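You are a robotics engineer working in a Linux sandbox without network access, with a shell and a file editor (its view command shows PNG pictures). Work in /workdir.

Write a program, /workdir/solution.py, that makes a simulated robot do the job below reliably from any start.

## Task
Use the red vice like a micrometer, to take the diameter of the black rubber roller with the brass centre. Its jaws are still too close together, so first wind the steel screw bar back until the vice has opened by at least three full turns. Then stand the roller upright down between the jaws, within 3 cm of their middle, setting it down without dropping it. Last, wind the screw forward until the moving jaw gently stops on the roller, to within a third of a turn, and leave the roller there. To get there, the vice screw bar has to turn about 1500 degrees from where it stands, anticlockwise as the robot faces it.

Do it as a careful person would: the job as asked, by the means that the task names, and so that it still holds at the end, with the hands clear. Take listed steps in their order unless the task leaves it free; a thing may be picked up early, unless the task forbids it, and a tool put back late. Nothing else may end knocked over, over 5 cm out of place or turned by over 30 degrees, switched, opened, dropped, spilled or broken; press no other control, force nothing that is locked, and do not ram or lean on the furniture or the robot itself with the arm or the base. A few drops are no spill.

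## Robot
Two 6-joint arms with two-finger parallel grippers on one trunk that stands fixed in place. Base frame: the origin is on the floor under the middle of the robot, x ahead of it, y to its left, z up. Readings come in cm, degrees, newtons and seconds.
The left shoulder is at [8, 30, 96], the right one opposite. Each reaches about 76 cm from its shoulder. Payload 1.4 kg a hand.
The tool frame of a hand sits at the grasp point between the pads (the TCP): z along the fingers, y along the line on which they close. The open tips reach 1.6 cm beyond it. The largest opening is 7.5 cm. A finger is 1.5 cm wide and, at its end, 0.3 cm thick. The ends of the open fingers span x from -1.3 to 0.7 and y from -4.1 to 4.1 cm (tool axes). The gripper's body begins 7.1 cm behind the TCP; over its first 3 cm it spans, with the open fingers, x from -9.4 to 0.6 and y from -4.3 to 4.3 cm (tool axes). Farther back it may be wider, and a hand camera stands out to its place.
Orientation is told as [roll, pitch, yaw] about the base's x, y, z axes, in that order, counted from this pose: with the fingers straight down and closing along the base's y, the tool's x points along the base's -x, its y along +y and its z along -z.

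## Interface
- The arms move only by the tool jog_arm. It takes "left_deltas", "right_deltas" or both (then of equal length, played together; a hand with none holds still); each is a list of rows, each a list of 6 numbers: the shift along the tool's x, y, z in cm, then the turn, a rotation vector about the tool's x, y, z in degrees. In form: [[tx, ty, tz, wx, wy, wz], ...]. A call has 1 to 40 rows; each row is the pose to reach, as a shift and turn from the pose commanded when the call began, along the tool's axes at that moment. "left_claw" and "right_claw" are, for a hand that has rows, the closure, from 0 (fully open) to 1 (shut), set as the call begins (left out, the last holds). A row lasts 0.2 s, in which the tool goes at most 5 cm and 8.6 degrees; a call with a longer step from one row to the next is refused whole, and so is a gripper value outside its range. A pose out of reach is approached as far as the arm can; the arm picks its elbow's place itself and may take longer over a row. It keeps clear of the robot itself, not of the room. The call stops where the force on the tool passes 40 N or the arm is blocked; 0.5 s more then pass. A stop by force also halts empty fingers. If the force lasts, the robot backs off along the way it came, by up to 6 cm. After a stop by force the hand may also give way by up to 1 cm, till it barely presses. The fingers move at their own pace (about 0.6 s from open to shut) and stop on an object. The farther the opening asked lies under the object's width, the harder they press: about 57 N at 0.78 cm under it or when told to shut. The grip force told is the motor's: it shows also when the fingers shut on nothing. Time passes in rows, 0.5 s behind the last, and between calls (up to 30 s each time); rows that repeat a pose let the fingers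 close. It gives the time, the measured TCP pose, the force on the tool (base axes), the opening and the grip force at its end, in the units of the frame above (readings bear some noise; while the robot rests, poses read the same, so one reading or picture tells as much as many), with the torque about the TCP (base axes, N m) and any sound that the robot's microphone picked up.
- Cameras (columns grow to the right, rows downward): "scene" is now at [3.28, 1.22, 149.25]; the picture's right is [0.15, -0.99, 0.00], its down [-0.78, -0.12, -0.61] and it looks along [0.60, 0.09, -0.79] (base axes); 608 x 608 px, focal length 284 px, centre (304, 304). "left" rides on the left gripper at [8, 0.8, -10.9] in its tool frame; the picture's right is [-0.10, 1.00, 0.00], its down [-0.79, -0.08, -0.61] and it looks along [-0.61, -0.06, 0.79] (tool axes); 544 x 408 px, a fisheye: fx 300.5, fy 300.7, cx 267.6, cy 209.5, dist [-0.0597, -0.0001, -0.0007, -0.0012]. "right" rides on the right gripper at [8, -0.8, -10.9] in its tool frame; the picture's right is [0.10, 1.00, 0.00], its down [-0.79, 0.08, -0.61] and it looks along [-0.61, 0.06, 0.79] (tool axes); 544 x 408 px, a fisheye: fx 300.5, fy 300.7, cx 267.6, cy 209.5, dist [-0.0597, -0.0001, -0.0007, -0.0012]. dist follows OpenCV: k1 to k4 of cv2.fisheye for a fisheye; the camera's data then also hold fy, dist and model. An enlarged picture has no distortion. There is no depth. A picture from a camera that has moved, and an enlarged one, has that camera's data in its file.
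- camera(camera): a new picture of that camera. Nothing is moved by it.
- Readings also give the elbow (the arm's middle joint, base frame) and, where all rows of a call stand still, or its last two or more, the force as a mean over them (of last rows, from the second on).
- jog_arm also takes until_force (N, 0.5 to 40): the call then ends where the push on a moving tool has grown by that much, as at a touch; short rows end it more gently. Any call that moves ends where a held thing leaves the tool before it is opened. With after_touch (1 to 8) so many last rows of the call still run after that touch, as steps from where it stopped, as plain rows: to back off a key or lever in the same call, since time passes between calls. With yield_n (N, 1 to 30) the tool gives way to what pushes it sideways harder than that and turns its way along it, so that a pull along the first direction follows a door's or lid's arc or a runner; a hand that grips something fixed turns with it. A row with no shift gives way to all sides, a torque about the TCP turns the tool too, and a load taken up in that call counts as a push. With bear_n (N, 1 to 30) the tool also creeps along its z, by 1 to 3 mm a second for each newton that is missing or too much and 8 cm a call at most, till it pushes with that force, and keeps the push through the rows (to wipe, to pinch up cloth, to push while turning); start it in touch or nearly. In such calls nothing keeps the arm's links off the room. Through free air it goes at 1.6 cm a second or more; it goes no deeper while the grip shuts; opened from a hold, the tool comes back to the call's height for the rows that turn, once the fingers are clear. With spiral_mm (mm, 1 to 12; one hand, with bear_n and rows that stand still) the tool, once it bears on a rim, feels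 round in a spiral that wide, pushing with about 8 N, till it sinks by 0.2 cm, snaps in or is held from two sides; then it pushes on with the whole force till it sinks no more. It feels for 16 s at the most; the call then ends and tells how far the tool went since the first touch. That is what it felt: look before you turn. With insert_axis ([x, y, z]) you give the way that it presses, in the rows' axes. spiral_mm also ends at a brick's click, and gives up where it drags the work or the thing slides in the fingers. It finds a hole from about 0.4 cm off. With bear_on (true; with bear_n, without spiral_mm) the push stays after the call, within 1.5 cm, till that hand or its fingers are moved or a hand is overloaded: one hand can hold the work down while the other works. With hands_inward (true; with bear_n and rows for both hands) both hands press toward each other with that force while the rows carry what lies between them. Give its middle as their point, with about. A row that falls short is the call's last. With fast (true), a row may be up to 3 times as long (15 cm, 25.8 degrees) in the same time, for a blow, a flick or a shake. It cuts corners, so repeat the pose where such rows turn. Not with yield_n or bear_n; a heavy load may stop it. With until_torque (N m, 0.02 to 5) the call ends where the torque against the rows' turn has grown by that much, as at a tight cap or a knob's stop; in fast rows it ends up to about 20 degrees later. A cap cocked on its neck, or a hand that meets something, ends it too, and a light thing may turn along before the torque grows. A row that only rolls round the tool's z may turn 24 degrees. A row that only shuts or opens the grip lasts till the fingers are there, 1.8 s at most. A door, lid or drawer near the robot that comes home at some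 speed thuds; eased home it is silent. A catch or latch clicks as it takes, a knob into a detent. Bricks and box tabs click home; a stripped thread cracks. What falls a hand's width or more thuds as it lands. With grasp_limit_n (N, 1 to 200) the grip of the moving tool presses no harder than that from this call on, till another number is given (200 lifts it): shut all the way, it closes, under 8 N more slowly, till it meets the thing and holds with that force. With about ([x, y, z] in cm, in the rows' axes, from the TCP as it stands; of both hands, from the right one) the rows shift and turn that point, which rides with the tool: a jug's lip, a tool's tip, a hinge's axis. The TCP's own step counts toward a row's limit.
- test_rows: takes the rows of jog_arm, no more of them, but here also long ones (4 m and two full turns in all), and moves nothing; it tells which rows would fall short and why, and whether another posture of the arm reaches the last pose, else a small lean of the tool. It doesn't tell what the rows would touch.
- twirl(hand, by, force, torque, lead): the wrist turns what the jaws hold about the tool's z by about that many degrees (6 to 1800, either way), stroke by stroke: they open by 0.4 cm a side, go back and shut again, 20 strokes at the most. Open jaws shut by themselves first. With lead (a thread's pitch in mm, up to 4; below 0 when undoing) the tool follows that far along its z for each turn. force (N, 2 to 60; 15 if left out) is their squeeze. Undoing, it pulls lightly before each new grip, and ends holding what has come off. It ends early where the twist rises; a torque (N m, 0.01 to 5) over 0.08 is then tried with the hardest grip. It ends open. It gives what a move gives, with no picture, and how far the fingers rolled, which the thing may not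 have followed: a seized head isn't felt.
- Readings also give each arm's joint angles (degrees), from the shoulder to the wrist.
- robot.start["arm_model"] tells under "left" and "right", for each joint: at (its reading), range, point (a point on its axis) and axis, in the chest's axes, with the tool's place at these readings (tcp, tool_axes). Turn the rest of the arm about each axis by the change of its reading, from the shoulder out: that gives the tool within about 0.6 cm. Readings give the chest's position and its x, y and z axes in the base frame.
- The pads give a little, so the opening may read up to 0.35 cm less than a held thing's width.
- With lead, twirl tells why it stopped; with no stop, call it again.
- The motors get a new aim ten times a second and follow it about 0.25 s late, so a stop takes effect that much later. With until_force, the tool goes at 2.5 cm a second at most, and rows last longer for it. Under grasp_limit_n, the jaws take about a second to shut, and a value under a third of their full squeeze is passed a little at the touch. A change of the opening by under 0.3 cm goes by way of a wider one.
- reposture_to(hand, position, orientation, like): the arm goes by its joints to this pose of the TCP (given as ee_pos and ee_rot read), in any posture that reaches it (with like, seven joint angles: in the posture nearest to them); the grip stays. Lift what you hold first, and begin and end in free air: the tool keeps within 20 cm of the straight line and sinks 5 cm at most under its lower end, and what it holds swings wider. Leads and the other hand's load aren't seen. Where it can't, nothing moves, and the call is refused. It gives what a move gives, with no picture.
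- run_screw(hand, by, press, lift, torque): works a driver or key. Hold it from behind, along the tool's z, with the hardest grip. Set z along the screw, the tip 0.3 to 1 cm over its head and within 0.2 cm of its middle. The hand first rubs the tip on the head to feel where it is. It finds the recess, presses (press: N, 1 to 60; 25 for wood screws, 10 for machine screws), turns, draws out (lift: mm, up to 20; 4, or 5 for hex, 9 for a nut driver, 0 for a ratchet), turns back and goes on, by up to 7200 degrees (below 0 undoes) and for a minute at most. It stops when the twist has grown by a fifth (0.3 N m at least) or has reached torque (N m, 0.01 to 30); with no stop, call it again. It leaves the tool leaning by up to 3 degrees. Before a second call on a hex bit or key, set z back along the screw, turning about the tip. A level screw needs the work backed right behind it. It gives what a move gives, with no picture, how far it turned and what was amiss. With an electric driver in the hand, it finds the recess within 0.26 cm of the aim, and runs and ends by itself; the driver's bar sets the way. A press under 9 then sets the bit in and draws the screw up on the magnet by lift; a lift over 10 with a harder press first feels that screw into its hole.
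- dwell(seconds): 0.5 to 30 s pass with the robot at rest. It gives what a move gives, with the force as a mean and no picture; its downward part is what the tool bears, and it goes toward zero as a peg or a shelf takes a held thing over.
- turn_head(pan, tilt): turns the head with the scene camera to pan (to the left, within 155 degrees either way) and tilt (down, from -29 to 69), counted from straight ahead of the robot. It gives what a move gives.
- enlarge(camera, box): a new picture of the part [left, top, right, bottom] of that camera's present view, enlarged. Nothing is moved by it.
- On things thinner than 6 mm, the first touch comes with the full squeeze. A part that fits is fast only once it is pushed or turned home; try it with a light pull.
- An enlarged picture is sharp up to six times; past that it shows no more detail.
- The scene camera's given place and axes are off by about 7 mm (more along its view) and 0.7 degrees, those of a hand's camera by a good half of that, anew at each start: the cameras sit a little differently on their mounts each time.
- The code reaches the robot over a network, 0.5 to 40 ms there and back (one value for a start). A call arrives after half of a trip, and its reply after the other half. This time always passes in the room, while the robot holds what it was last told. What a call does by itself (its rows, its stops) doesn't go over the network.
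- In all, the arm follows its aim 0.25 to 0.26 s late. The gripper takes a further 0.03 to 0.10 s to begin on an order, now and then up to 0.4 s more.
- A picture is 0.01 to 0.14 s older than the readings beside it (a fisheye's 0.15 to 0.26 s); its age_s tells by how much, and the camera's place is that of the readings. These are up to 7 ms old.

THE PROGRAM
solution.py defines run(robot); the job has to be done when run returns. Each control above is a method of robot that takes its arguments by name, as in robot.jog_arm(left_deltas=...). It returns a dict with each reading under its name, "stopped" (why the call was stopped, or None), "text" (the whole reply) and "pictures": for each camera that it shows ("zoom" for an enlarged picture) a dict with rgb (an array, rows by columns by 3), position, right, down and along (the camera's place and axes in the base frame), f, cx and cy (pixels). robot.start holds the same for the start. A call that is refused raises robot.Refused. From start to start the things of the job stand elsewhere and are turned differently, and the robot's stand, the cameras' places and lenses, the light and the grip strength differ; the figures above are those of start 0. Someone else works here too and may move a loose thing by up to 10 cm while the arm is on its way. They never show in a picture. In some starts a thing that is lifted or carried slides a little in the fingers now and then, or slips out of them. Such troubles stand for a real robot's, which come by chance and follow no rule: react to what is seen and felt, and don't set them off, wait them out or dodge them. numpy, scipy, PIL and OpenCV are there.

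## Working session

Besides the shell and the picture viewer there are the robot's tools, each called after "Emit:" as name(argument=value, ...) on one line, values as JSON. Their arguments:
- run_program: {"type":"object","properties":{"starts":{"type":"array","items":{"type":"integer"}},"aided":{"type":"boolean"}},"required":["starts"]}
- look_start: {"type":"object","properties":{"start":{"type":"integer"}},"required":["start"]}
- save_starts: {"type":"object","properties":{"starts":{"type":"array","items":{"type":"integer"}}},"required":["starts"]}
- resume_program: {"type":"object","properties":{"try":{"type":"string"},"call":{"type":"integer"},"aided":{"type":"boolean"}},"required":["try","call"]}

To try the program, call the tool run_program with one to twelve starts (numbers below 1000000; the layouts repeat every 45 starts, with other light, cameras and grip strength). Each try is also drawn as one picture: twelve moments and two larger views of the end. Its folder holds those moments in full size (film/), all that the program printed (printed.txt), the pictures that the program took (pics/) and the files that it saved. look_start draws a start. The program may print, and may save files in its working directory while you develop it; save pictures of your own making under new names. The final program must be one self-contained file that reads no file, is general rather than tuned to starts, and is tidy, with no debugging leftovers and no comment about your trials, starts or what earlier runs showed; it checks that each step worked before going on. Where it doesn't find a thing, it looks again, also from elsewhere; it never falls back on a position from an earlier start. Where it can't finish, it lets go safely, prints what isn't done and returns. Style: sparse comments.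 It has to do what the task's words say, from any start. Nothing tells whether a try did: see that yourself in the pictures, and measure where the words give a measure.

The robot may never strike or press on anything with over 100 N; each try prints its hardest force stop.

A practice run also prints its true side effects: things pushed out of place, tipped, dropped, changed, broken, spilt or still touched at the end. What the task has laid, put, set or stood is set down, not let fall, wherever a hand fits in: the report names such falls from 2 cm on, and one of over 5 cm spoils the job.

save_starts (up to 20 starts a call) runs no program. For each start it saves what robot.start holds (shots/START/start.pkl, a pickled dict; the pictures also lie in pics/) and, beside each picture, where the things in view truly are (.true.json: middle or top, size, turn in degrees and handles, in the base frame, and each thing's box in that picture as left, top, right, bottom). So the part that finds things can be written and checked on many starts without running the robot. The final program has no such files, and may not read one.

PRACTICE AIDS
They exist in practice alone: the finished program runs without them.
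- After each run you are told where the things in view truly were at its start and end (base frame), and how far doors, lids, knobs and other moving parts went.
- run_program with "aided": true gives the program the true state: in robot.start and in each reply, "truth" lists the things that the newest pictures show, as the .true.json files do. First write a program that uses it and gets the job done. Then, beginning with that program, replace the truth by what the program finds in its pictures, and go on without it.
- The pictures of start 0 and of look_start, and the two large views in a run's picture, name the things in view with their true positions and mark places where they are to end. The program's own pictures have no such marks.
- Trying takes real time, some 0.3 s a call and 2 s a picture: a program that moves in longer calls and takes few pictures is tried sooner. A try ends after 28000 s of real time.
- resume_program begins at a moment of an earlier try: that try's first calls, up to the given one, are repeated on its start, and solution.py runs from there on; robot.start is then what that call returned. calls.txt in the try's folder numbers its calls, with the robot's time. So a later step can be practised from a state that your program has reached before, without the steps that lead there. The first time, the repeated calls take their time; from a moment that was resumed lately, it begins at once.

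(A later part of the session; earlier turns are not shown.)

Emit:
run_program(starts=[0], aided=true)

```text
start 0: the program ran to its end; ended at 90 s after 66 calls; force stops 0; side effects: vice screw is still touched; picture: runs/009_start0/film.png
truly, at the start (base frame, cm): vice screw bar middle [52.1, 11.1, 89.6], turned to 2880.0 degrees (shut 0.0, open 200.0); bumper roller middle [72.8, 35.1, 88.9], turned 150.0 degrees; vice jaw middle [57.4, 16.4, 92.0], slid to 4.8 (shut 0.0, open 8.0); drive shaft middle [48.1, 62.1, 86.2], turned -44.0 degrees; drive shaft middle [53.7, 68.0, 86.2], turned -41.0 degrees; demagnetiser hold button middle [64.6, 64.6, 89.3], slid to -0.0 (shut 0.0, open 0.4)
truly, at the end (base frame, cm): vice screw bar middle [51.7, 10.7, 89.6], turned to 3228.8 degrees (shut 0.0, open 200.0); bumper roller middle [72.8, 35.1, 88.9], turned 150.0 degrees; vice jaw middle [57.0, 16.0, 92.0], slid to 5.38 (shut 0.0, open 8.0); drive shaft middle [48.1, 62.1, 86.2], turned -44.0 degrees; runout gauge zero button middle [36.6, 84.2, 95.0], slid to -0.0 (shut 0.0, open 0.4); drive shaft middle [53.7, 68.0, 86.2], turned -41.0 degrees
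truly, parts that move: vice screw bar turns from 0 (shut) to 200 (open) degrees: 2880 at the start, 2880 to 3228.8 on the way, 3228.8 at the end; vice jaw slides from 0 (shut) to 80 (open) mm: 48 at the start, 48 to 53.8 on the way, 53.8 at the end; demagnetiser hold button slides from 0 (shut) to 4 (open) mm: -0 at the start, -0 to -0 on the way, -0 at the end; runout gauge zero button slides from 0 (shut) to 4 (open) mm: -0 at the start, -0 to -0 on the way, -0 at the end
.23] 0.9761904761904762
 right p [ 20.06 -47.86 104.05] err [0.06 0.14 0.05] F [ 2.  -3.5  5.2] w 7.51 q [-52. -26. 113.  63.  -0.  -0.]
True
 right p [ 46.46   5.14 103.46] err [ 0.18 -0.14  0.64] F [ 1.1 -1.1  2.2] w 7.51 q [ 39.  12. 117. -32.   5.  -0.]
far Q [-7.63 -0.12  5.54] drift [-0.23 -0.19  0.59] [-2.46 -0.75  2.01] 0.78 171 [0.13 0.04 0.02] bar [-0.27  6.71] 2880.0
90 Q [-4.23 -0.23  5.93] drift [-0.14 -0.12  0.7 ] [-2.41 -0.58  1.8 ] 0.76 150 [0.11 0.03 0.02] bar [-0.43  5.32] 2880.0
180 Q [-3.74  5.16  1.14] drift [-0.29 -0.02  0.36] [-2.39 -1.63  1.79] 0.64 126 [0.15 0.04 0.04] bar [-0.64  8.44] 2880.0
270 Q [-4.26  0.38 -5.54] drift [-0.   -0.25  0.42] [-2.38 -1.03  1.72] 0.63 85 [0.15 0.03 0.07] bar [-0.22  3.25] 2880.0
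0 Q [-4.2  -5.23 -0.92] drift [ 0.04 -0.31  0.45] [-2.37 -1.64  1.54] 0.64 96 [0.15 0.05 0.06] bar [-0.36  6.56] 2880.0
90 Q [-3.88 -0.35  4.77] drift [-0.09 -0.18  0.76] [-2.48 -0.74  2.06] 0.77 172 [0.11 0.03 0.02] bar [-0.58  8.26] 2880.0
 right p [51.87 10.46 95.99] err [ 0.03 -0.29  0.41] F [-3.7 -4.6  0.8] w 0.02 q [ 40.  35. 103. -41.   5.  -1.]
in Q [-0.27 -0.23  5.94] drift [-0.02 -0.13  0.75] [-2.45 -0.63  2.02] 0.77 136 [0.1  0.03 0.02] bar [-0.42 10.03] 2880.0
True 180 lag 1.28 F -3.5 [-0.6 -1.   3.5]
True 270 lag 3.55 F -5.9 [-4.5  3.9  3.4]
270 Q [ 0.86  4.04 -1.9 ] drift [ 0.36 -0.46  0.45] [-2.69 -1.28  0.94] 0.7 82 [0.12 0.04 0.06] bar [46.98  1.89] 2927.5
True 360 lag 1.79 F -4.3 [-7.2  8.9 -4.3]
True 450 lag -1.64 F 0.8 [ 2.3  3.4 -2.3]
True 540 lag 0.64 F -2.2 [ 0.2 -0.8  2.2]
True 630 lag 1.95 F -3.3 [-6.5 -1.9  3.5]
630 Q [-0.31  1.85 -4.3 ] drift [ 0.75 -0.03  0.6 ] [-2.61 -1.5   1.69] 0.61 73 [0.15 0.04 0.08] bar [0.94 2.63] 2960.8
True 720 lag 3.87 F -3.5 [-6.   0.5 -3.5]
True 810 lag 1.08 F -2.1 [ 3.5  0.6 -3.8]
True 900 lag 2.29 F -4.8 [-1.5 -3.   4.8]
True 990 lag 3.89 F -6.6 [-8.3  1.   4.5]
990 Q [ 0.68  3.89 -1.07] drift [0.92 0.14 0.29] [-2.75 -2.69  0.89] 0.44 59 [0.15 0.05 0.06] bar [40.05  1.92] 3100.9
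True 1080 lag 0.54 F -4.0 [-5.9  8.9 -4. ]
True 1170 lag -0.88 F 0.4 [ 2.4  3.  -1.8]
True 1260 lag 0.78 F -2.7 [0.1 0.7 2.7]
True 1350 lag 2.08 F -3.1 [-3.5  0.9  2. ]
1350 Q [-0.82  2.2  -3.98] drift [1.97 0.87 0.3 ] [-2.81 -4.49  3.13] 0.46 57 [0.17 0.05 0.09] bar [4.7  2.57] 3139.7
True 1440 lag 4.05 F -4.5 [-7.5  0.9 -4.5]
True 1530 lag 1.54 F -3.6 [ 5.2  0.1 -6.2]
1608 Q [-1.38 -1.92 -1.06] drift [0.78 1.7  0.59] [-1.75 -1.18  1.67] 0.51 98 [0.14 0.05 0.03] bar [168.39   6.05] 3228.8
```

```bash
cd /workdir; ls; cat src/a_head.py
```

```text
dv.py
dv2.py
kin.py
lib0.py
m1.py
m2.py
m3.py
m4.py
pics
runs
sheet.py
shots
solution.py
src
start0
t1.py
t2.py
t3.py
t4.py
t5.py
t6.py
t7.py
t8.py
t9.py
tab.py
v
vfit.py
"""Gauge the rubber roller in the red vice: wind open, stand the roller in, wind gently shut.

Lengths are in cm, angles in degrees. The vice's frame has its origin on the screw's axis in the
face of the fixed jaw, x along the screw away from the bar, and z up.
"""
import itertools
from collections import namedtuple

import cv2
import numpy as np
from scipy.ndimage import map_coordinates
from scipy.spatial.transform import Rotation

X, Y, Z = np.eye(3)
FINGERS_DOWN = np.diag([-1.0, 1.0, -1.0])

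PITCH = 0.6
BENCH = -4.6
SLIDE_TOP = 1.3
JAW_TOP = 7.6
BAR_OUT = 7.55
BAR_REACH = 8.2
ROLLER_RADIUS = 2.6
ROLLER_HEIGHT = 7.8
FULL_OPENING = 7.5


class Trouble(Exception):
    """A step that cannot be finished."""


# ---------------------------------------------------------------- geometry

class Pose(namedtuple("Pose", "p R")):
    def place(self, points):
        return np.asarray(points, float) @ self.R.T + self.p

    def local(self, points):
        return (np.asarray(points, float) - self.p) @ self.R

    def shifted(self, by):
        return Pose(self.p + by, self.R)

    def carry(self, inner):
        return Pose(self.place(inner.p), self.R @ inner.R)

    def inverse(self):
        return Pose(-self.p @ self.R, self.R.T)


def rotation(vector):
    return Rotation.from_rotvec(np.array(vector, float), degrees=True).as_matrix()


def turn_vector(matrix):
    return Rotation.from_matrix(matrix).as_rotvec(degrees=True)


def attitude(yaw, dip, roll=0.0):
    """Tool axes for fingers that point along yaw, dip below the level."""
    return rotation(Z * yaw) @ rotation(Y * (dip - 90)) @ FINGERS_DOWN @ rotation(Z * roll)


def unit(v):
    return v / (np.linalg.norm(v, axis=-1, keepdims=True) + 1e-12)


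def bearing(v):
    return float(np.degrees(np.arctan2(v[1], v[0])))


def angle_between(a, b):
    return float(np.degrees(np.arccos(np.clip(unit(a) @ unit(b), -1, 1))))


def wrap(angle, period=360.0):
    return (angle + period / 2) % period - period / 2


def circle(radius, count):
    t = np.arange(count) * 2 * np.pi / count
    return radius * np.stack([np.cos(t), np.sin(t)], 1)


def line(start, end, step=3.0, turn=6.0):
    """Poses after start up to end, no farther apart than step and turn."""
    spin = turn_vector(start.R.T @ end.R)
    n = int(np.ceil(max(np.linalg.norm(end.p - start.p) / step, np.linalg.norm(spin) / turn, 1)))
    return [Pose(start.p + (end.p - start.p) * k / n, start.R @ rotation(spin * k / n))
            for k in range(1, n + 1)]


class Prism:
    """A convex profile drawn out along one axis."""

    def __init__(self, profile, axis, low, high, red=False, moves=False):
        profile = np.array(profile, float)
        self.red, self.moves = red, moves
        self.corners = V = np.vstack([np.insert(profile, axis, end, axis=1) for end in (low, high)])
        n = len(profile)
        normals = unit(np.vstack([np.cross(np.roll(V[:n], -1, 0) - V[:n], V[n] - V[0]),
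                                  V[0] - V[n], V[n] - V[0]]))
        on_face = np.vstack([V[:n], V[0], V[n]])
        self.normals = normals * np.sign(((on_face - V.mean(0)) * normals).sum(1))[:, None]
        self.levels = (self.normals * on_face).sum(1)
        self.edges = [(V[a], V[b]) for i in range(n)
                      for a, b in ((i, (i + 1) % n), (n + i, n + (i + 1) % n), (i, n + i))]

    def distance(self, points, gap=0.0):
        return ((points + X * gap * self.moves) @ self.normals.T - self.levels).max(-1)

    def hit(self, origin, rays, gap):
        slope = rays @ self.normals.T
        slope[np.abs(slope) < 1e-9] = 1e-9
        t = (self.levels - self.normals @ (origin + X * gap * self.moves)) / slope
        enter = np.where(slope < 0, t, -np.inf).max(1)
        leave = np.where(slope > 0, t, np.inf).min(1)
        return np.where((enter < leave) & (enter > 0), enter, np.inf)


def block(x0, x1, y0, y1, z0, z1, **kind):
    return Prism([(x0, z0), (x1, z0), (x1, z1), (x0, z1)], 1, y0, y1, **kind)


def along_edges(edges, spacing):
    points, tangents = [], []
    for a, b in edges:
        n = max(1, int(np.linalg.norm(b - a) / spacing))
        points.append(a + np.outer((np.arange(n) + 0.5) / n, b - a))
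        tangents.append(np.tile(unit(b - a), (n, 1)))
    return np.vstack(points), np.vstack(tangents)


def rounded_foot():
    centres = [(10.03, 6.6), (0.91, 6.6), (0.91, -6.6), (10.03, -6.6)]
    arc = circle(1.76, 12)
    return [np.add(c, arc[(3 * k + i) % 12]) for k, c in enumerate(centres) for i in range(4)]


# Back to front, then the slide.
VICE = [
    Prism(rounded_foot(), 2, BENCH, -3.42, red=True),
    block(0.97, 11.12, -3.89, 3.89, -3.42, 2.0, red=True),
    Prism([(0.97, 2.0), (4.13, 2.0), (3.62, JAW_TOP), (0.97, JAW_TOP)], 1, -3.89, 3.89, red=True),
    block(0.9, 2.48, -7, 7, 4.95, JAW_TOP, red=True),
    block(0, 0.9, -7, 7, 5.3, JAW_TOP + 0.02),
    block(-0.9, 0, -7, 7, 5.3, JAW_TOP + 0.02, moves=True),
    block(-2.48, -0.9, -7, 7, 4.95, JAW_TOP, red=True, moves=True),
    Prism([(-5.61, -1.72), (-0.94, -1.72), (-0.94, JAW_TOP), (-3.19, JAW_TOP), (-5.61, 2.09)],
          1, -3.54, 3.54, red=True, moves=True),
    Prism(circle(1.45, 12), 0, -8.5, -5.61, moves=True),
    block(-0.94, 10.0, -2.14, 2.14, -1.9, SLIDE_TOP, moves=True),
]
TABLE = block(-1.0, 90, -150, 150, BENCH - 4, BENCH)
CLUTTER = [block(-1.0, 90, 22, 150, BENCH, BENCH + 9), block(-1.0, 90, -150, -26, BENCH, BENCH + 9)]
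BAR_SWEEP = Prism(circle(BAR_REACH, 16), 0, -BAR_OUT - 0.6, -BAR_OUT + 0.6, moves=True)
ROBOT_PLATE = block(-8, 16.5, -43, 43, 80, 89.5)
ROLLER = np.vstack([np.insert(circle(ROLLER_RADIUS - chamfer, 28), 2, z, axis=1) for chamfer, z in
                    ((0.35, 0), (0, 0.35), (0, ROLLER_HEIGHT - 0.45), (0.35, ROLLER_HEIGHT - 0.1))])


def bar_direction(angle):
    """In the vice's frame; the angle grows anticlockwise as one faces the screw."""
    return np.array([0.0, -np.cos(np.radians(angle)), np.sin(np.radians(angle))])
```

```bash
cd /workdir; cat src/b_vision.py
```

```text
# ---------------------------------------------------------------- pictures

class View:
    """A picture with its camera, and the maps in which edges are sought."""

    def __init__(self, picture, shift=0.0):
        self.rgb = np.asarray(picture["rgb"])
        self.eye = np.asarray(picture["position"], float) + shift
        self.axes = np.array([picture[k] for k in ("right", "down", "along")], float)
        self.f = np.array([picture["f"], picture.get("fy", picture["f"])], float)
        self.centre = np.array([picture["cx"], picture["cy"]], float)
        self.dist = picture["dist"] if picture.get("model") == "fisheye" else None
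        self.size = np.array(self.rgb.shape[1::-1])
        self.smooth = cv2.GaussianBlur(self.rgb.astype(np.float32), (0, 0), 0.8)
        self.value = self.smooth.max(2)
        self.chroma = self.smooth[..., 0] - self.smooth[..., 1:].max(2)
        self.redness = self.chroma / (self.smooth[..., 0] + 15)
        self.hidden = np.zeros(self.value.shape, np.uint8)
        if self.dist is not None:
            rows, cols = np.indices(self.value.shape)
            self.hidden[np.hypot(cols - self.centre[0], rows - self.centre[1]) > 0.92 * self.f[0]] = 1

    def _bend(self, t):
        return 1 + sum(k * t ** (2 * i + 2) for i, k in enumerate(self.dist))

    def project(self, points):
        c = (np.asarray(points, float) - self.eye) @ self.axes.T
        if self.dist is None:
            return self.centre + self.f * c[..., :2] / np.maximum(c[..., 2:], 1e-3)
        r = np.linalg.norm(c[..., :2], axis=-1, keepdims=True) + 1e-9
        t = np.minimum(np.arctan2(r, c[..., 2:]), 1.5)
        return self.centre + self.f * c[..., :2] / r * t * self._bend(t)

    def ray(self, pixel):
        xy = (np.asarray(pixel, float) - self.centre) / self.f
        if self.dist is None:
            return unit(np.append(xy, 1) @ self.axes)
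        t = r = np.linalg.norm(xy) + 1e-9
        for _ in range(8):
            t = r / self._bend(t)
        return unit(np.append(xy / r * np.sin(t), np.cos(t)) @ self.axes)

    def scale_at(self, point):
        """Pixels to the centimetre."""
        depth = np.linalg.norm(point - self.eye) if self.dist is not None else (point - self.eye) @ self.axes[2]
        return self.f[0] / max(depth, 5.0)

    def sample(self, image, pixels, order=1, outside=np.nan):
        return map_coordinates(image, [pixels[..., 1] - 0.5, pixels[..., 0] - 0.5], order=order, cval=outside)

    def shows(self, pixels):
        return self.sample(self.hidden, pixels, 0, 1) == 0

    def paint(self, mask, corners, value=1):
        """Fill in the outline of a convex body."""
        a, b = np.triu_indices(len(corners), 1) if self.dist is not None and len(corners) < 20 else (0, 0)
        points = np.vstack([corners, *(corners[a] * k + corners[b] * (1 - k) for k in (0.25, 0.5, 0.75))])
        pixels = np.clip(self.project(points) - 0.5, -3000, 3000)
        cv2.fillConvexPoly(mask, cv2.convexHull(np.round(pixels * 8).astype(np.int32)), value, shift=3)
        return mask

    def hide(self, corners, margin=3):
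        mask = self.paint(np.zeros_like(self.hidden), corners)
        self.hidden |= cv2.dilate(mask, np.ones((2 * margin + 1,) * 2, np.uint8))

    def red_step(self, pixels):
        red = self.sample(self.redness, pixels)
        return self.sample(self.chroma, pixels), (red[:, :-12] > 0.33) & (red[:, 12:] < 0.3)

    def dark_step(self, pixels):
        value, red = self.sample(self.value, pixels), self.sample(self.redness, pixels)
        inner, outer = value[:, :-12], value[:, 12:]
        return -value, (inner < 115) & (red[:, :-12] < 0.25) & (outer > 1.3 * inner + 10)


def find_edges(view, cue, pixels, normals, reach):
    """For each outline point, how far along its normal the picture's edge lies."""
    steps = np.arange(-reach - 3, reach + 3.01, 0.5)
    probes = pixels[:, None] + normals[:, None] * steps[None, :, None]
    level, plausible = cue(probes)
    shown = view.shows(probes)
    drop, steps = np.nan_to_num(level[:, 5:-7] - level[:, 7:-5]), steps[6:-6]
    peak = (drop >= np.roll(drop, 1, 1)) & (drop >= np.roll(drop, -1, 1)) & (drop > 3)
    peak &= plausible & shown[:, :-12] & shown[:, 12:]
    peak[:, [0, -1]] = False
    merit = np.where(peak, np.sqrt(np.abs(drop)) * np.exp(-(steps / reach) ** 2), 0)
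    rows, best = np.arange(len(pixels)), np.clip(merit.argmax(1), 1, len(steps) - 2)
    a, b, c = (drop[rows, best + k] for k in (-1, 0, 1))
    offset = steps[best] + 0.5 * np.clip(0.5 * (a - c) / np.minimum(a - 2 * b + c, -1e-6), -1, 1)
    return offset, merit[rows, best] > 0, shown[:, reach * 2] & shown[:, reach * 2 + 12]


Fit = namedtuple("Fit", "x share count doubt")


def fit_outline(view, cue, outline, spread, scale, reach, start=None):
    """Adjust parameters (zero give or take spread) until a model's outline lies on the picture's edges.

    outline(x) gives a function from parameters to points, and the outline's tangents and outward normals.
    """
    spread = np.asarray(spread, float)
    x = np.zeros(len(spread)) if start is None else np.array(start, float)
    nothing = Fit(x, 0.0, 0, spread)
    for window in [*np.geomspace(max(reach * scale, 4), 3, 10), 3, 3]:
        window = int(round(window))
        points, tangents, outward = outline(x)
        here = points(x)
        if len(here) < 8:
            return nothing
        pixels = view.project(here)
        normals = unit(view.project(here + 0.05 * tangents) - pixels)[:, ::-1] * [-1, 1]
        normals *= np.sign(((view.project(here + 0.05 * outward) - pixels) * normals).sum(1))[:, None]
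        offset, found, shown = find_edges(view, cue, pixels, normals, window)
        if found.sum() < 8:
            return nothing
        J = np.stack([((view.project(points(x + 0.01 * e)) - pixels) * normals).sum(1) / 0.01
                      for e in np.eye(len(x))], 1)[found]
        step = np.zeros(len(x))
        for _ in range(6):
            weight = 1 / (1 + ((offset[found] - J @ step) / (0.3 * window)) ** 2) / (0.7 * window) ** 2
            information = (J.T * weight) @ J + np.diag(spread ** -2.0)
            step = np.linalg.solve(information, (J.T * weight) @ offset[found] - x / spread ** 2)
        x = x + step
    good = int((found & (np.abs(offset) < max(1.3, 0.09 * scale))).sum())
    return Fit(x, good / max(shown.sum(), 1), good, np.sqrt(np.diag(np.linalg.inv(information))))


def nudged(pose, x, pivot=(0, 0, 0)):
    """The pose moved by x[:3] and turned by x[3:6] about pivot, all in its own axes."""
    spin = rotation(x[3:6])
    return pose.carry(Pose(x[:3] + pivot - spin @ pivot, spin))


# ---------------------------------------------------------------- the vice in pictures

VICE_EDGES = [along_edges(part.edges, 0.5) for part in VICE]
VICE_POINTS, VICE_TANGENTS = (np.vstack(column) for column in zip(*VICE_EDGES))
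VICE_MOVES = np.concatenate([np.full(len(e[0]), part.moves) for part, e in zip(VICE, VICE_EDGES)])


def first_hit(eye, targets, gap):
    """Distance to the vice along the rays to the targets, and whether it is red there."""
    parts = VICE + [TABLE]
    hits = np.array([part.hit(eye, unit(targets - eye), gap) for part in parts])
    depth = hits.min(0)
    return depth, np.array([part.red for part in parts])[hits.argmin(0)] & np.isfinite(depth)


def red_mask(view, pose, gap):
    mask = np.zeros_like(view.hidden)
    for part in VICE[:-1]:
        view.paint(mask, pose.place(part.corners - X * gap * part.moves), int(part.red))
    return mask > 0


def fit_vice(view, guess, gap, shift, tilt, slack):
    """The vice's pose and gap near a guess, with the fit; shift, tilt and slack say how near."""
    pivot = np.array([-gap / 2, 0, 3.0])

    def outline(x):
        pose, opening = nudged(guess, x, pivot), gap + x[6]
        eye, points = pose.local(view.eye), VICE_POINTS - np.outer(VICE_MOVES, X * opening)
        side = unit(np.cross(VICE_TANGENTS, points - eye))
        (d0, r0), (d1, r1), (_, r2), (_, r3) = (first_hit(eye, points + side * s, opening)
                                                for s in (0.01, -0.01, 0.25, -0.25))
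        keep = (np.maximum(d0, d1) > np.linalg.norm(points - eye, axis=1) - 0.15)
        keep &= (r0 != r1) & (r0 == r2) & (r1 == r3)
        outward = side * np.where(r0, -1, 1)[:, None]
        return (lambda y: nudged(guess, y, pivot).place(VICE_POINTS[keep] - np.outer(VICE_MOVES[keep], X * (gap + y[6]))),
                VICE_TANGENTS[keep] @ pose.R.T, outward[keep] @ pose.R.T)

    spread = [shift] * 3 + [tilt] * 3 + [slack]
    scale = view.scale_at(guess.place(pivot))
    starts = [np.zeros(3)] + [sign * shift * axis for axis in (Y, Z, X) for sign in (1, -1)]
    best = None
    for start in starts:
        fit = fit_outline(view, view.red_step, outline, spread, scale, min(shift + 0.5, 2.5), np.r_[start, 0, 0, 0, 0])
        if best is None or fit.share * fit.count > best.share * best.count:
            best = fit
        if best.share > 0.7 and best.count > 50:
            break
    return nudged(guess, best.x, pivot), gap + best.x[6], best


def red_blobs(view, join):
    """Masks of the picture's red patches, the largest first."""
    red = (view.redness > 0.33).astype(np.uint8)
    count, labels = cv2.connectedComponents(cv2.dilate(red, np.ones((join, join), np.uint8)))
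    areas = np.bincount(labels[red > 0], minlength=count)
    return [(labels == k) & (red > 0) for k in np.argsort(-areas)[:6] if k and areas[k] > 150]


def blob_centre(mask):
    return np.argwhere(mask).mean(0)[::-1] + 0.5


def match_vice(view, blob):
    """Rough poses and gaps of a level vice that would fill this red patch, the likeliest first."""
    centre, area = blob_centre(blob), blob.sum()
    ray = view.ray(centre)
    matches = []
    for yaw, gap in itertools.product(bearing(ray) + np.arange(-100, 101, 10), (2.5, 5.0, 7.5)):
        pose = Pose(view.eye + ray * 15 * view.f[0] / np.sqrt(area), rotation(Z * yaw))
        for _ in range(3):
            mask = red_mask(view, pose, gap)
            if not mask.any():
                break
            far = np.linalg.norm(pose.p - view.eye)
            moved = pose.p + (ray - view.ray(blob_centre(mask))) * far
            pose = Pose(view.eye + (moved - view.eye) * np.sqrt(mask.sum() / area), pose.R)
        mask = red_mask(view, pose, gap)
        matches.append(((mask & blob).sum() / (mask | blob).sum(), pose, gap))
    return sorted(matches, key=lambda match: -match[0])


def bar_angle(view, vice, gap):
    """The direction of the screw bar (modulo 180), and how clearly it stands out."""
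    angles = np.arange(0, 360, 2.0)
    radii, across = np.arange(2.0, 7.0, 0.2), np.arange(-0.7, 0.71, 0.07)
    hub, eye = -X * (gap + BAR_OUT), vice.local(view.eye)
    grey = view.smooth.mean(2)
    strength = []
    for angle in angles:
        axis = bar_direction(angle)
        side = unit(np.cross(axis, hub - eye))
        points = hub + radii[:, None, None] * axis + across[None, :, None] * side
        pixels = view.project(vice.place(points))
        shown = view.shows(pixels).all(1)
        if shown.sum() < 8:
            strength.append(np.nan)
            continue
        slope = np.diff(view.sample(grey, pixels[shown]), axis=1)
        strength.append(np.sqrt(np.abs(np.median(slope, 0))).mean() ** 2)
    both = np.reshape(strength, (2, -1))
    score = np.sqrt(np.nan_to_num(np.where(np.isnan(both), both[::-1] / 2, both)).prod(0))
    best = score.argmax()
    off = wrap(angles[:90] - angles[best], 180)
    near = np.abs(off) <= 8
    weight = np.maximum(score[near] - 0.6 * score[best], 0) + 1e-9
    return angles[best] + off[near] @ weight / weight.sum(), score[best] / (score[np.abs(off) > 16].max() + 1e-6)


# ---------------------------------------------------------------- roller and fingers in pictures

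def fit_roller(view, guess, spread, reach):
    """The roller's pose (origin in its foot) near a guess, with the fit."""
    pivot = Z * ROLLER_HEIGHT / 2

    def outline(x):
        pose = nudged(guess, np.append(x, 0), pivot)
        eye = pose.local(view.eye)
        sight = unit(pivot - eye)
        first = unit(np.cross(sight, [0.3, 0.5, 0.8]))
        flat = (ROLLER - eye) @ np.array([first, np.cross(sight, first)]).T / ((ROLLER - eye) @ sight)[:, None]
        hull = ROLLER[cv2.convexHull((1000 * flat).astype(np.float32), returnPoints=False)[:, 0]]
        points, tangents = along_edges(zip(hull, np.roll(hull, -1, 0)), 0.4)
        side = unit(np.cross(tangents, points - eye))
        side *= np.sign(((points - pivot) * side).sum(1))[:, None]
        return lambda y: nudged(guess, np.append(y, 0), pivot).place(points), tangents @ pose.R.T, side @ pose.R.T

    fit = fit_outline(view, view.dark_step, outline, spread, view.scale_at(guess.place(pivot)), reach)
    return nudged(guess, np.append(fit.x, 0), pivot), fit


def dark_blobs(view):
    """Masks of the dark, colourless patches that are thick enough to be the roller."""
    usual = np.percentile(view.value[view.hidden == 0], 70)
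    dark = ((view.value < 0.5 * usual) & (view.redness < 0.25) & (view.hidden == 0)).astype(np.uint8)
    dark = cv2.morphologyEx(dark, cv2.MORPH_OPEN, np.ones((7, 7), np.uint8))
    count, labels, stats, _ = cv2.connectedComponentsWithStats(dark)
    return [labels == k for k in range(1, count) if stats[k, cv2.CC_STAT_AREA] > 200]


def shows_brass(view, roller):
    ring = np.vstack([np.insert(circle(r, 16), 2, ROLLER_HEIGHT, axis=1) for r in (0.5, 0.7, 0.9)])
    pixels = view.project(roller.place(ring))
    red, green, blue = (view.sample(view.smooth[..., k], pixels) for k in range(3))
    return np.mean((red > 1.3 * blue + 8) & (green > 1.15 * blue + 5)) > 0.2


def finger_bodies(opening):
    """Corners of the two fingers and the gripper's body, in the tool's frame."""
    h = opening / 2
    finger = np.array([(0.65, h, 1.6), (-0.5, h, 1.6), (0.65, h + 0.3, 1.6), (-0.5, h + 0.3, 1.6),
                       (0.4, h + 1.3, -2.6), (-1.6, h, -7), (-1.6, h + 2.8, -6.2), (-6.5, h, -5), (-6.5, h, -7)])
    body = np.array(list(itertools.product((-9.4, 0.6), (-5, 5), (-10, -7))))
    return [finger, finger * [1, -1, 1], body]


def fit_fingers(view, tool, opening):
    """How far the hand's camera sits from its stated place (tool axes), judged by the fingertips."""
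    h = opening / 2
    inner = np.array([(0.6, h, 1.6), (-0.5, h, 1.6), (-2.0, h, 0.1)])
    outer = np.array([(0.65, h + 0.27, 1.6), (0.5, h + 0.97, -1.5)])
    points, tangents = along_edges([(inner[0], inner[1]), (inner[1], inner[2]), (outer[0], outer[1])], 0.15)
    outward = np.where(points[:, 1:2] > h + 0.1, Y, -Y)
    points, tangents, outward = (np.vstack([a, a * [1, -1, 1]]) for a in (points, tangents, outward))

    def outline(_):
        return lambda y: tool.place(points - y), tangents @ tool.R.T, outward @ tool.R.T

    starts = [np.array([x, y, 0.0]) for x in (0, 0.7, -0.7) for y in (0, 0.5, -0.5)]
    return max((fit_outline(view, view.dark_step, outline, [0.5] * 3, view.scale_at(tool.p), 0.7, start)
                for start in starts), key=lambda fit: fit.share)
```

```bash
cd /workdir; cat src/c_arm.py; cat src/x_dev.py; cat m4.py; cat dv2.py; cat sheet.py
```

```text
# ---------------------------------------------------------------- arms

SHOULDER_HEIGHT, SHOULDER_AHEAD, UPPER_ARM, FOREARM, ELBOW_BEND = 96.0, 2.0, 26.4, 25.23, 13.8
WRIST_LINK, HAND_LENGTH, HAND_OFFSET = 7.39, 16.65, 4.36
JOINT_LOW = np.array([-140, -85, 26, -88, -88, -118])
JOINT_HIGH = np.array([140, 118, 175, 88, 88, 118])


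def hand_spheres(opening):
    """Centres (tool frame) and radii of balls that fill the fingers, and of those that fill the rest."""
    h = opening / 2
    finger = [(0.45, 0.15, 1.4, 0.25), (-0.4, 0.15, 1.4, 0.25), (0.35, 0.25, 0.4, 0.3), (-1.4, 0.2, 0.4, 0.3),
              (0.25, 0.35, -0.7, 0.4), (-2.4, 0.3, -0.7, 0.4), (0.1, 0.5, -1.9, 0.5), (-3.4, 0.4, -2, 0.5),
              (-0.1, 0.7, -3.3, 0.7), (-0.5, 1, -5, 1), (-5, 0.6, -4.5, 1)]
    fingers = [(x, s * (h + y), z, r) for x, y, z, r in finger for s in (1, -1)]
    rest = [(x, y, -8.3, 1.5) for x in (-0.9, -7.9) for y in (-3.8, 0, 3.8)]
    rest += [(-4.4, 0, -12, 3.3), (-4.4, 0, -16.6, 4.2), (1, 0, -12, 1), (3.5, 0, -12, 1), (6, 0, -12, 1),
             (8.9, 0, -12.1, 2.7)]
    return np.array(fingers), np.array(rest)


class Arm:
    def __init__(self, robot, side):
        self.robot, self.side = robot, side
        self.sign = 1 if side == "left" else -1
        self.base = np.array([6.0, 30.0 * self.sign, SHOULDER_HEIGHT])
        self.camera_shift, self.camera_share = np.zeros(3), 0.0
        self.read(robot.start)
        self.aim = self.pose

    def read(self, reply):
        def get(name):
            return np.array(reply[f"{self.side}_{name}"], float)

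        R = Rotation.from_euler("xyz", get("ee_rot"), degrees=True).as_matrix() @ FINGERS_DOWN
        self.pose = Pose(get("ee_pos"), R)
        self.force, self.opening = get("contact_force"), float(get("gripper_width"))
        return reply

    def joints(self, p, R):
        """Joint angles for tool poses (arrays of them too); the elbow's is below its range when out of reach."""
        x, z = R[..., 0], R[..., 2]
        w = p - z * HAND_LENGTH - x * HAND_OFFSET - self.base
        swing = np.arctan2(w[..., 1], w[..., 0])
        out = np.stack([np.cos(swing), np.sin(swing), 0 * swing], -1)
        pitch = (np.arctan2((z * out).sum(-1), z[..., 2]) + 1) % (2 * np.pi) - 1
        side = np.arcsin(np.clip((z * np.cross(Z, out)).sum(-1), -1, 1))
        r = np.hypot(w[..., 0], w[..., 1]) - SHOULDER_AHEAD - WRIST_LINK * np.sin(pitch)
        h = w[..., 2] - WRIST_LINK * np.cos(pitch)
        c = (r * r + h * h - UPPER_ARM ** 2 - FOREARM ** 2) / (2 * UPPER_ARM * FOREARM)
        bend = np.arccos(np.clip(c, -1, 1)) - np.maximum(c - 1, 0) * 5
        lift = np.arctan2(r, h) - np.arctan2(FOREARM * np.sin(bend), UPPER_ARM + FOREARM * np.cos(bend))
        x0 = out * np.cos(pitch)[..., None] - Z * np.sin(pitch)[..., None]
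        roll = np.arctan2((np.cross(z, x0) * x).sum(-1), (x0 * x).sum(-1))
        elbow = bend + np.radians(ELBOW_BEND)
        return np.degrees(np.stack([swing, lift, elbow, pitch - lift - elbow, side, roll], -1))

    def links(self, q):
        """Elbow, wrist and tool pose for joint angles (arrays of them too)."""
        swing, lift, elbow, pitch, side, roll = (np.radians(q[..., k:k + 1]) for k in range(6))
        out = X * np.cos(swing) + Y * np.sin(swing)

        def slope(a):
            return out * np.sin(a) + Z * np.cos(a)

        at_elbow = self.base + out * SHOULDER_AHEAD + UPPER_ARM * slope(lift)
        at_wrist = at_elbow + FOREARM * slope(lift + elbow - np.radians(ELBOW_BEND))
        ahead, x0 = slope(lift + elbow + pitch), slope(lift + elbow + pitch + np.pi / 2)
        z = ahead * np.cos(side) + np.cross(Z, out) * np.sin(side)
        x = x0 * np.cos(roll) + np.cross(z, x0) * np.sin(roll)
        tcp = at_wrist + WRIST_LINK * ahead + HAND_LENGTH * z + HAND_OFFSET * x
        return at_elbow, at_wrist, Pose(tcp, np.stack([x, np.cross(z, x), z], -1))

    def slack(self, p, R):
        """Degrees left to the nearest joint limit."""
        q = self.joints(p, R)
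        return np.minimum(q - JOINT_LOW, JOINT_HIGH - q).min(-1)

    def sweep(self, start, end):
        """Poses from start to end with every joint moving evenly."""
        a, b = self.joints(*start), self.joints(*end)
        n = int(np.abs(b - a).max() / 2) + 1
        fine = [Pose(*pose) for pose in zip(*self.links(a + np.outer(np.arange(1, n + 1) / n, b - a))[2])]
        poses = [start]
        for pose, following in zip(fine[:-1], fine[1:]):
            if len(line(poses[-1], following, 4.0, 7.5)) > 1:
                poses += line(poses[-1], pose, 4.5, 8.0)
        return poses[1:] + line(poses[-1], end, 4.5, 8.0)

    def follow(self, poses, claw=None, **options):
        """Go through the poses; False if the arm stopped or fell short on the way."""
        for first in range(0, len(poses), 40):
            batch = poses[first:first + 40]
            call = {f"{self.side}_deltas": [[*map(float, self.aim.local(p)), *map(float, turn_vector(self.aim.R.T @ R))]
                                            for p, R in batch]}
            if claw is not None:
                call[f"{self.side}_claw"] = float(claw)
            reply = self.read(self.robot.jog_arm(**call, **options))
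            if reply["stopped"] or any(key.startswith(f"{self.side} hand out of reach") for key in reply):
                self.aim = self.pose
                return False
            self.aim = batch[-1]
        return True

    def go(self, pose, step=3.0, **options):
        return self.follow(line(self.aim, pose, step), **options)

    def grip(self, opening, **options):
        return self.follow([self.aim] * 5, claw=np.clip(1 - opening / FULL_OPENING, 0, 1), **options)

    def picture(self):
        """A picture of the hand's camera, with the fingers masked out."""
        self.read(self.robot.dwell(seconds=0.5))
        picture = self.robot.camera(camera=self.side)["pictures"][self.side]
        self.calibrate(picture)
        view = View(picture, self.pose.R @ self.camera_shift)
        for corners in finger_bodies(self.opening):
            view.hide(self.pose.place(corners))
        return view

    def calibrate(self, picture):
        if self.camera_share < 0.85 and self.opening > FULL_OPENING - 0.2:
            fit = fit_fingers(View(picture), self.pose, self.opening)
            if fit.share > max(self.camera_share, 0.5):
                self.camera_shift, self.camera_share = fit.x - Z * 0.1, fit.share

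    def rest_pose(self):
        return Pose(np.array([20.0, 48.0 * self.sign, 104.0]), attitude(52 * self.sign, 60))


# ---- dev
np.set_printoptions(precision=2,suppress=True,linewidth=220)
def show(a,tag=''):
    print(tag,a.side,'p',a.pose.p,'err',a.pose.p-a.aim.p,'F',a.force,'w',a.opening,'q',a.joints(*a.pose).round(0))
def scene_zoom(robot,whole,point,half):
    u=whole.project(point);h=int(half*whole.scale_at(point));x,y=int(u[0])-h,int(u[1])-h
    return View(robot.enlarge(camera='scene',box=[x,y,x+2*h,y+2*h])['pictures']['zoom'])
def run(robot):
    T={t['name']:t for t in robot.start['truth']}
    b=T['vice screw bar'];R=rotation(Z*bearing(-np.array(b['axis'])));vice=Pose(np.array(b['pivot'])+R@[10.7,0,0],R)
    arms=[Arm(robot,s) for s in('left','right')]
    for a in arms:
        a.calibrate(robot.start['pictures'][a.side]);print(a.camera_shift,a.camera_share)
        a.go(a.pose.shifted(Z*9));a.follow(a.sweep(a.aim,a.rest_pose()));show(a)
    yaw=bearing(R[:,0])
    a,Rv=(arms[1],attitude(0,8,0)) if yaw>10 else (arms[0],attitude(-35,0,30))
    Q=np.array([-.3,0,.1]);gap=4.8;drift=np.zeros(3)
    def at(ang,out,gap,r=5.5): return vice.carry(Pose(bar_direction(ang)*r-X*(gap+BAR_OUT+out)-Rv@Q,Rv)).shifted(drift)
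    def look(tag):
        nonlocal drift
        v=a.picture();P,g,fit=fit_vice(v,vice.shifted(drift),gap,2,5,.1)
        tool=P.inverse().carry(a.pose);drift=a.pose.p-vice.place(tool.p)
        tr={t['name']:t for t in robot.dwell(seconds=.5).get('truth',[])}
        print(tag,'Q',tool.place(Q)+X*(gap+BAR_OUT),'drift',drift,turn_vector(vice.R.T@P.R),round(fit.share,2),fit.count,fit.doubt[:3],'bar',np.array(bar_angle(v,P,g)),tr.get('vice screw bar',{}).get('now'))
    print(a.follow(a.sweep(a.aim,at(90,8,gap).shifted(Z*8))));show(a)
    a.go(at(90,8,gap));look('far');a.grip(0,grasp_limit_n=15)
    for ang in(90,180,270,0,90):
        a.go(at(ang,4,gap));look(ang)
    a.go(at(90,0,gap),step=1);show(a);look('in')
    ang=90
    for k in range(16):
        g0=gap;gap=4.8+max(0,ang+90+12-180)/600
        ok=a.follow([at(ang+15*i,0,g0+(gap-g0)*i/6) for i in range(1,7)]);ang+=90
        t=vice.R@bar_direction(ang+90);print(ok,ang,'lag',round((a.aim.p-a.pose.p)@t,2),'F',round(a.force@t,1),a.force)
        if k%4==1: look(ang)
    a.follow([at(ang+13*i,0,gap) for i in range(1,7)]);ang+=78;look(ang)
import json,pickle,glob,sys,time
for f in ('a_head','b_vision'): exec(open(f'/workdir/src/{f}.py').read())
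np.set_printoptions(precision=2,suppress=True,linewidth=200)
def loadpic(f):
    p=json.load(open(f.replace('.png','.json')));p['rgb']=cv2.imread(f)[:,:,::-1].copy();return p
def truth(s):
    T={}
    for c in ['scene','left','right']:
        for t in json.load(open(f'/workdir/shots/{s%45}/pics/000_{c}.true.json'))['things']: T.setdefault(t['name'],t)
    b=T['vice screw bar'];R=rotation(Z*bearing(-np.array(b['axis'])))
    return Pose(np.array(b['pivot'])+R@[10.45,0,0],R),np.array(T['bumper roller']['centre'])-Z*3.9
def startof(f): return int(f.split('_start')[1].split('/')[0])
def toolpose(d,h): return Pose(np.array(d[h+'_ee_pos']),Rotation.from_euler('xyz',d[h+'_ee_rot'],degrees=True).as_matrix()@FINGERS_DOWN)
def overlay(view,pts,sc=1,I=None,col=(0,255,0)):
    if I is None:
        I=cv2.resize(view.rgb[:,:,::-1],None,fx=sc,fy=sc,interpolation=cv2.INTER_CUBIC)
        e=cv2.morphologyEx(cv2.resize(view.hidden,None,fx=sc,fy=sc),cv2.MORPH_GRADIENT,np.ones((2,2),np.uint8));I[e>0]=(255,200,0)
    for u in view.project(pts)*sc:
        if abs(u).max()<5000: cv2.circle(I,(int(u[0]),int(u[1])),0,col,-1)
    return I
def vicepts(view,pose,gap):
    P=VICE_POINTS-np.outer(VICE_MOVES,X*gap);e=pose.local(view.eye)
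    return pose.place(P[first_hit(e,P,gap)[0]>np.linalg.norm(P-e,axis=1)-.1])
import sys
from PIL import Image, ImageDraw
out=sys.argv[1];cols=int(sys.argv[2]);sc=float(sys.argv[3]);fs=sys.argv[4:]
ims=[Image.open(f).convert('RGB') for f in fs]
w=int(max(i.width for i in ims)*sc);h=int(max(i.height for i in ims)*sc)
W=Image.new('RGB',(cols*w,-(-len(ims)//cols)*h))
for k,i in enumerate(ims):
    i=i.resize((int(i.width*sc),int(i.height*sc)),Image.LANCZOS);ImageDraw.Draw(i).text((3,3),fs[k].replace('runs/','').replace('pics/',''),fill=(255,255,0))
    W.paste(i,(k%cols*w,k//cols*h))
W.save(out)
```

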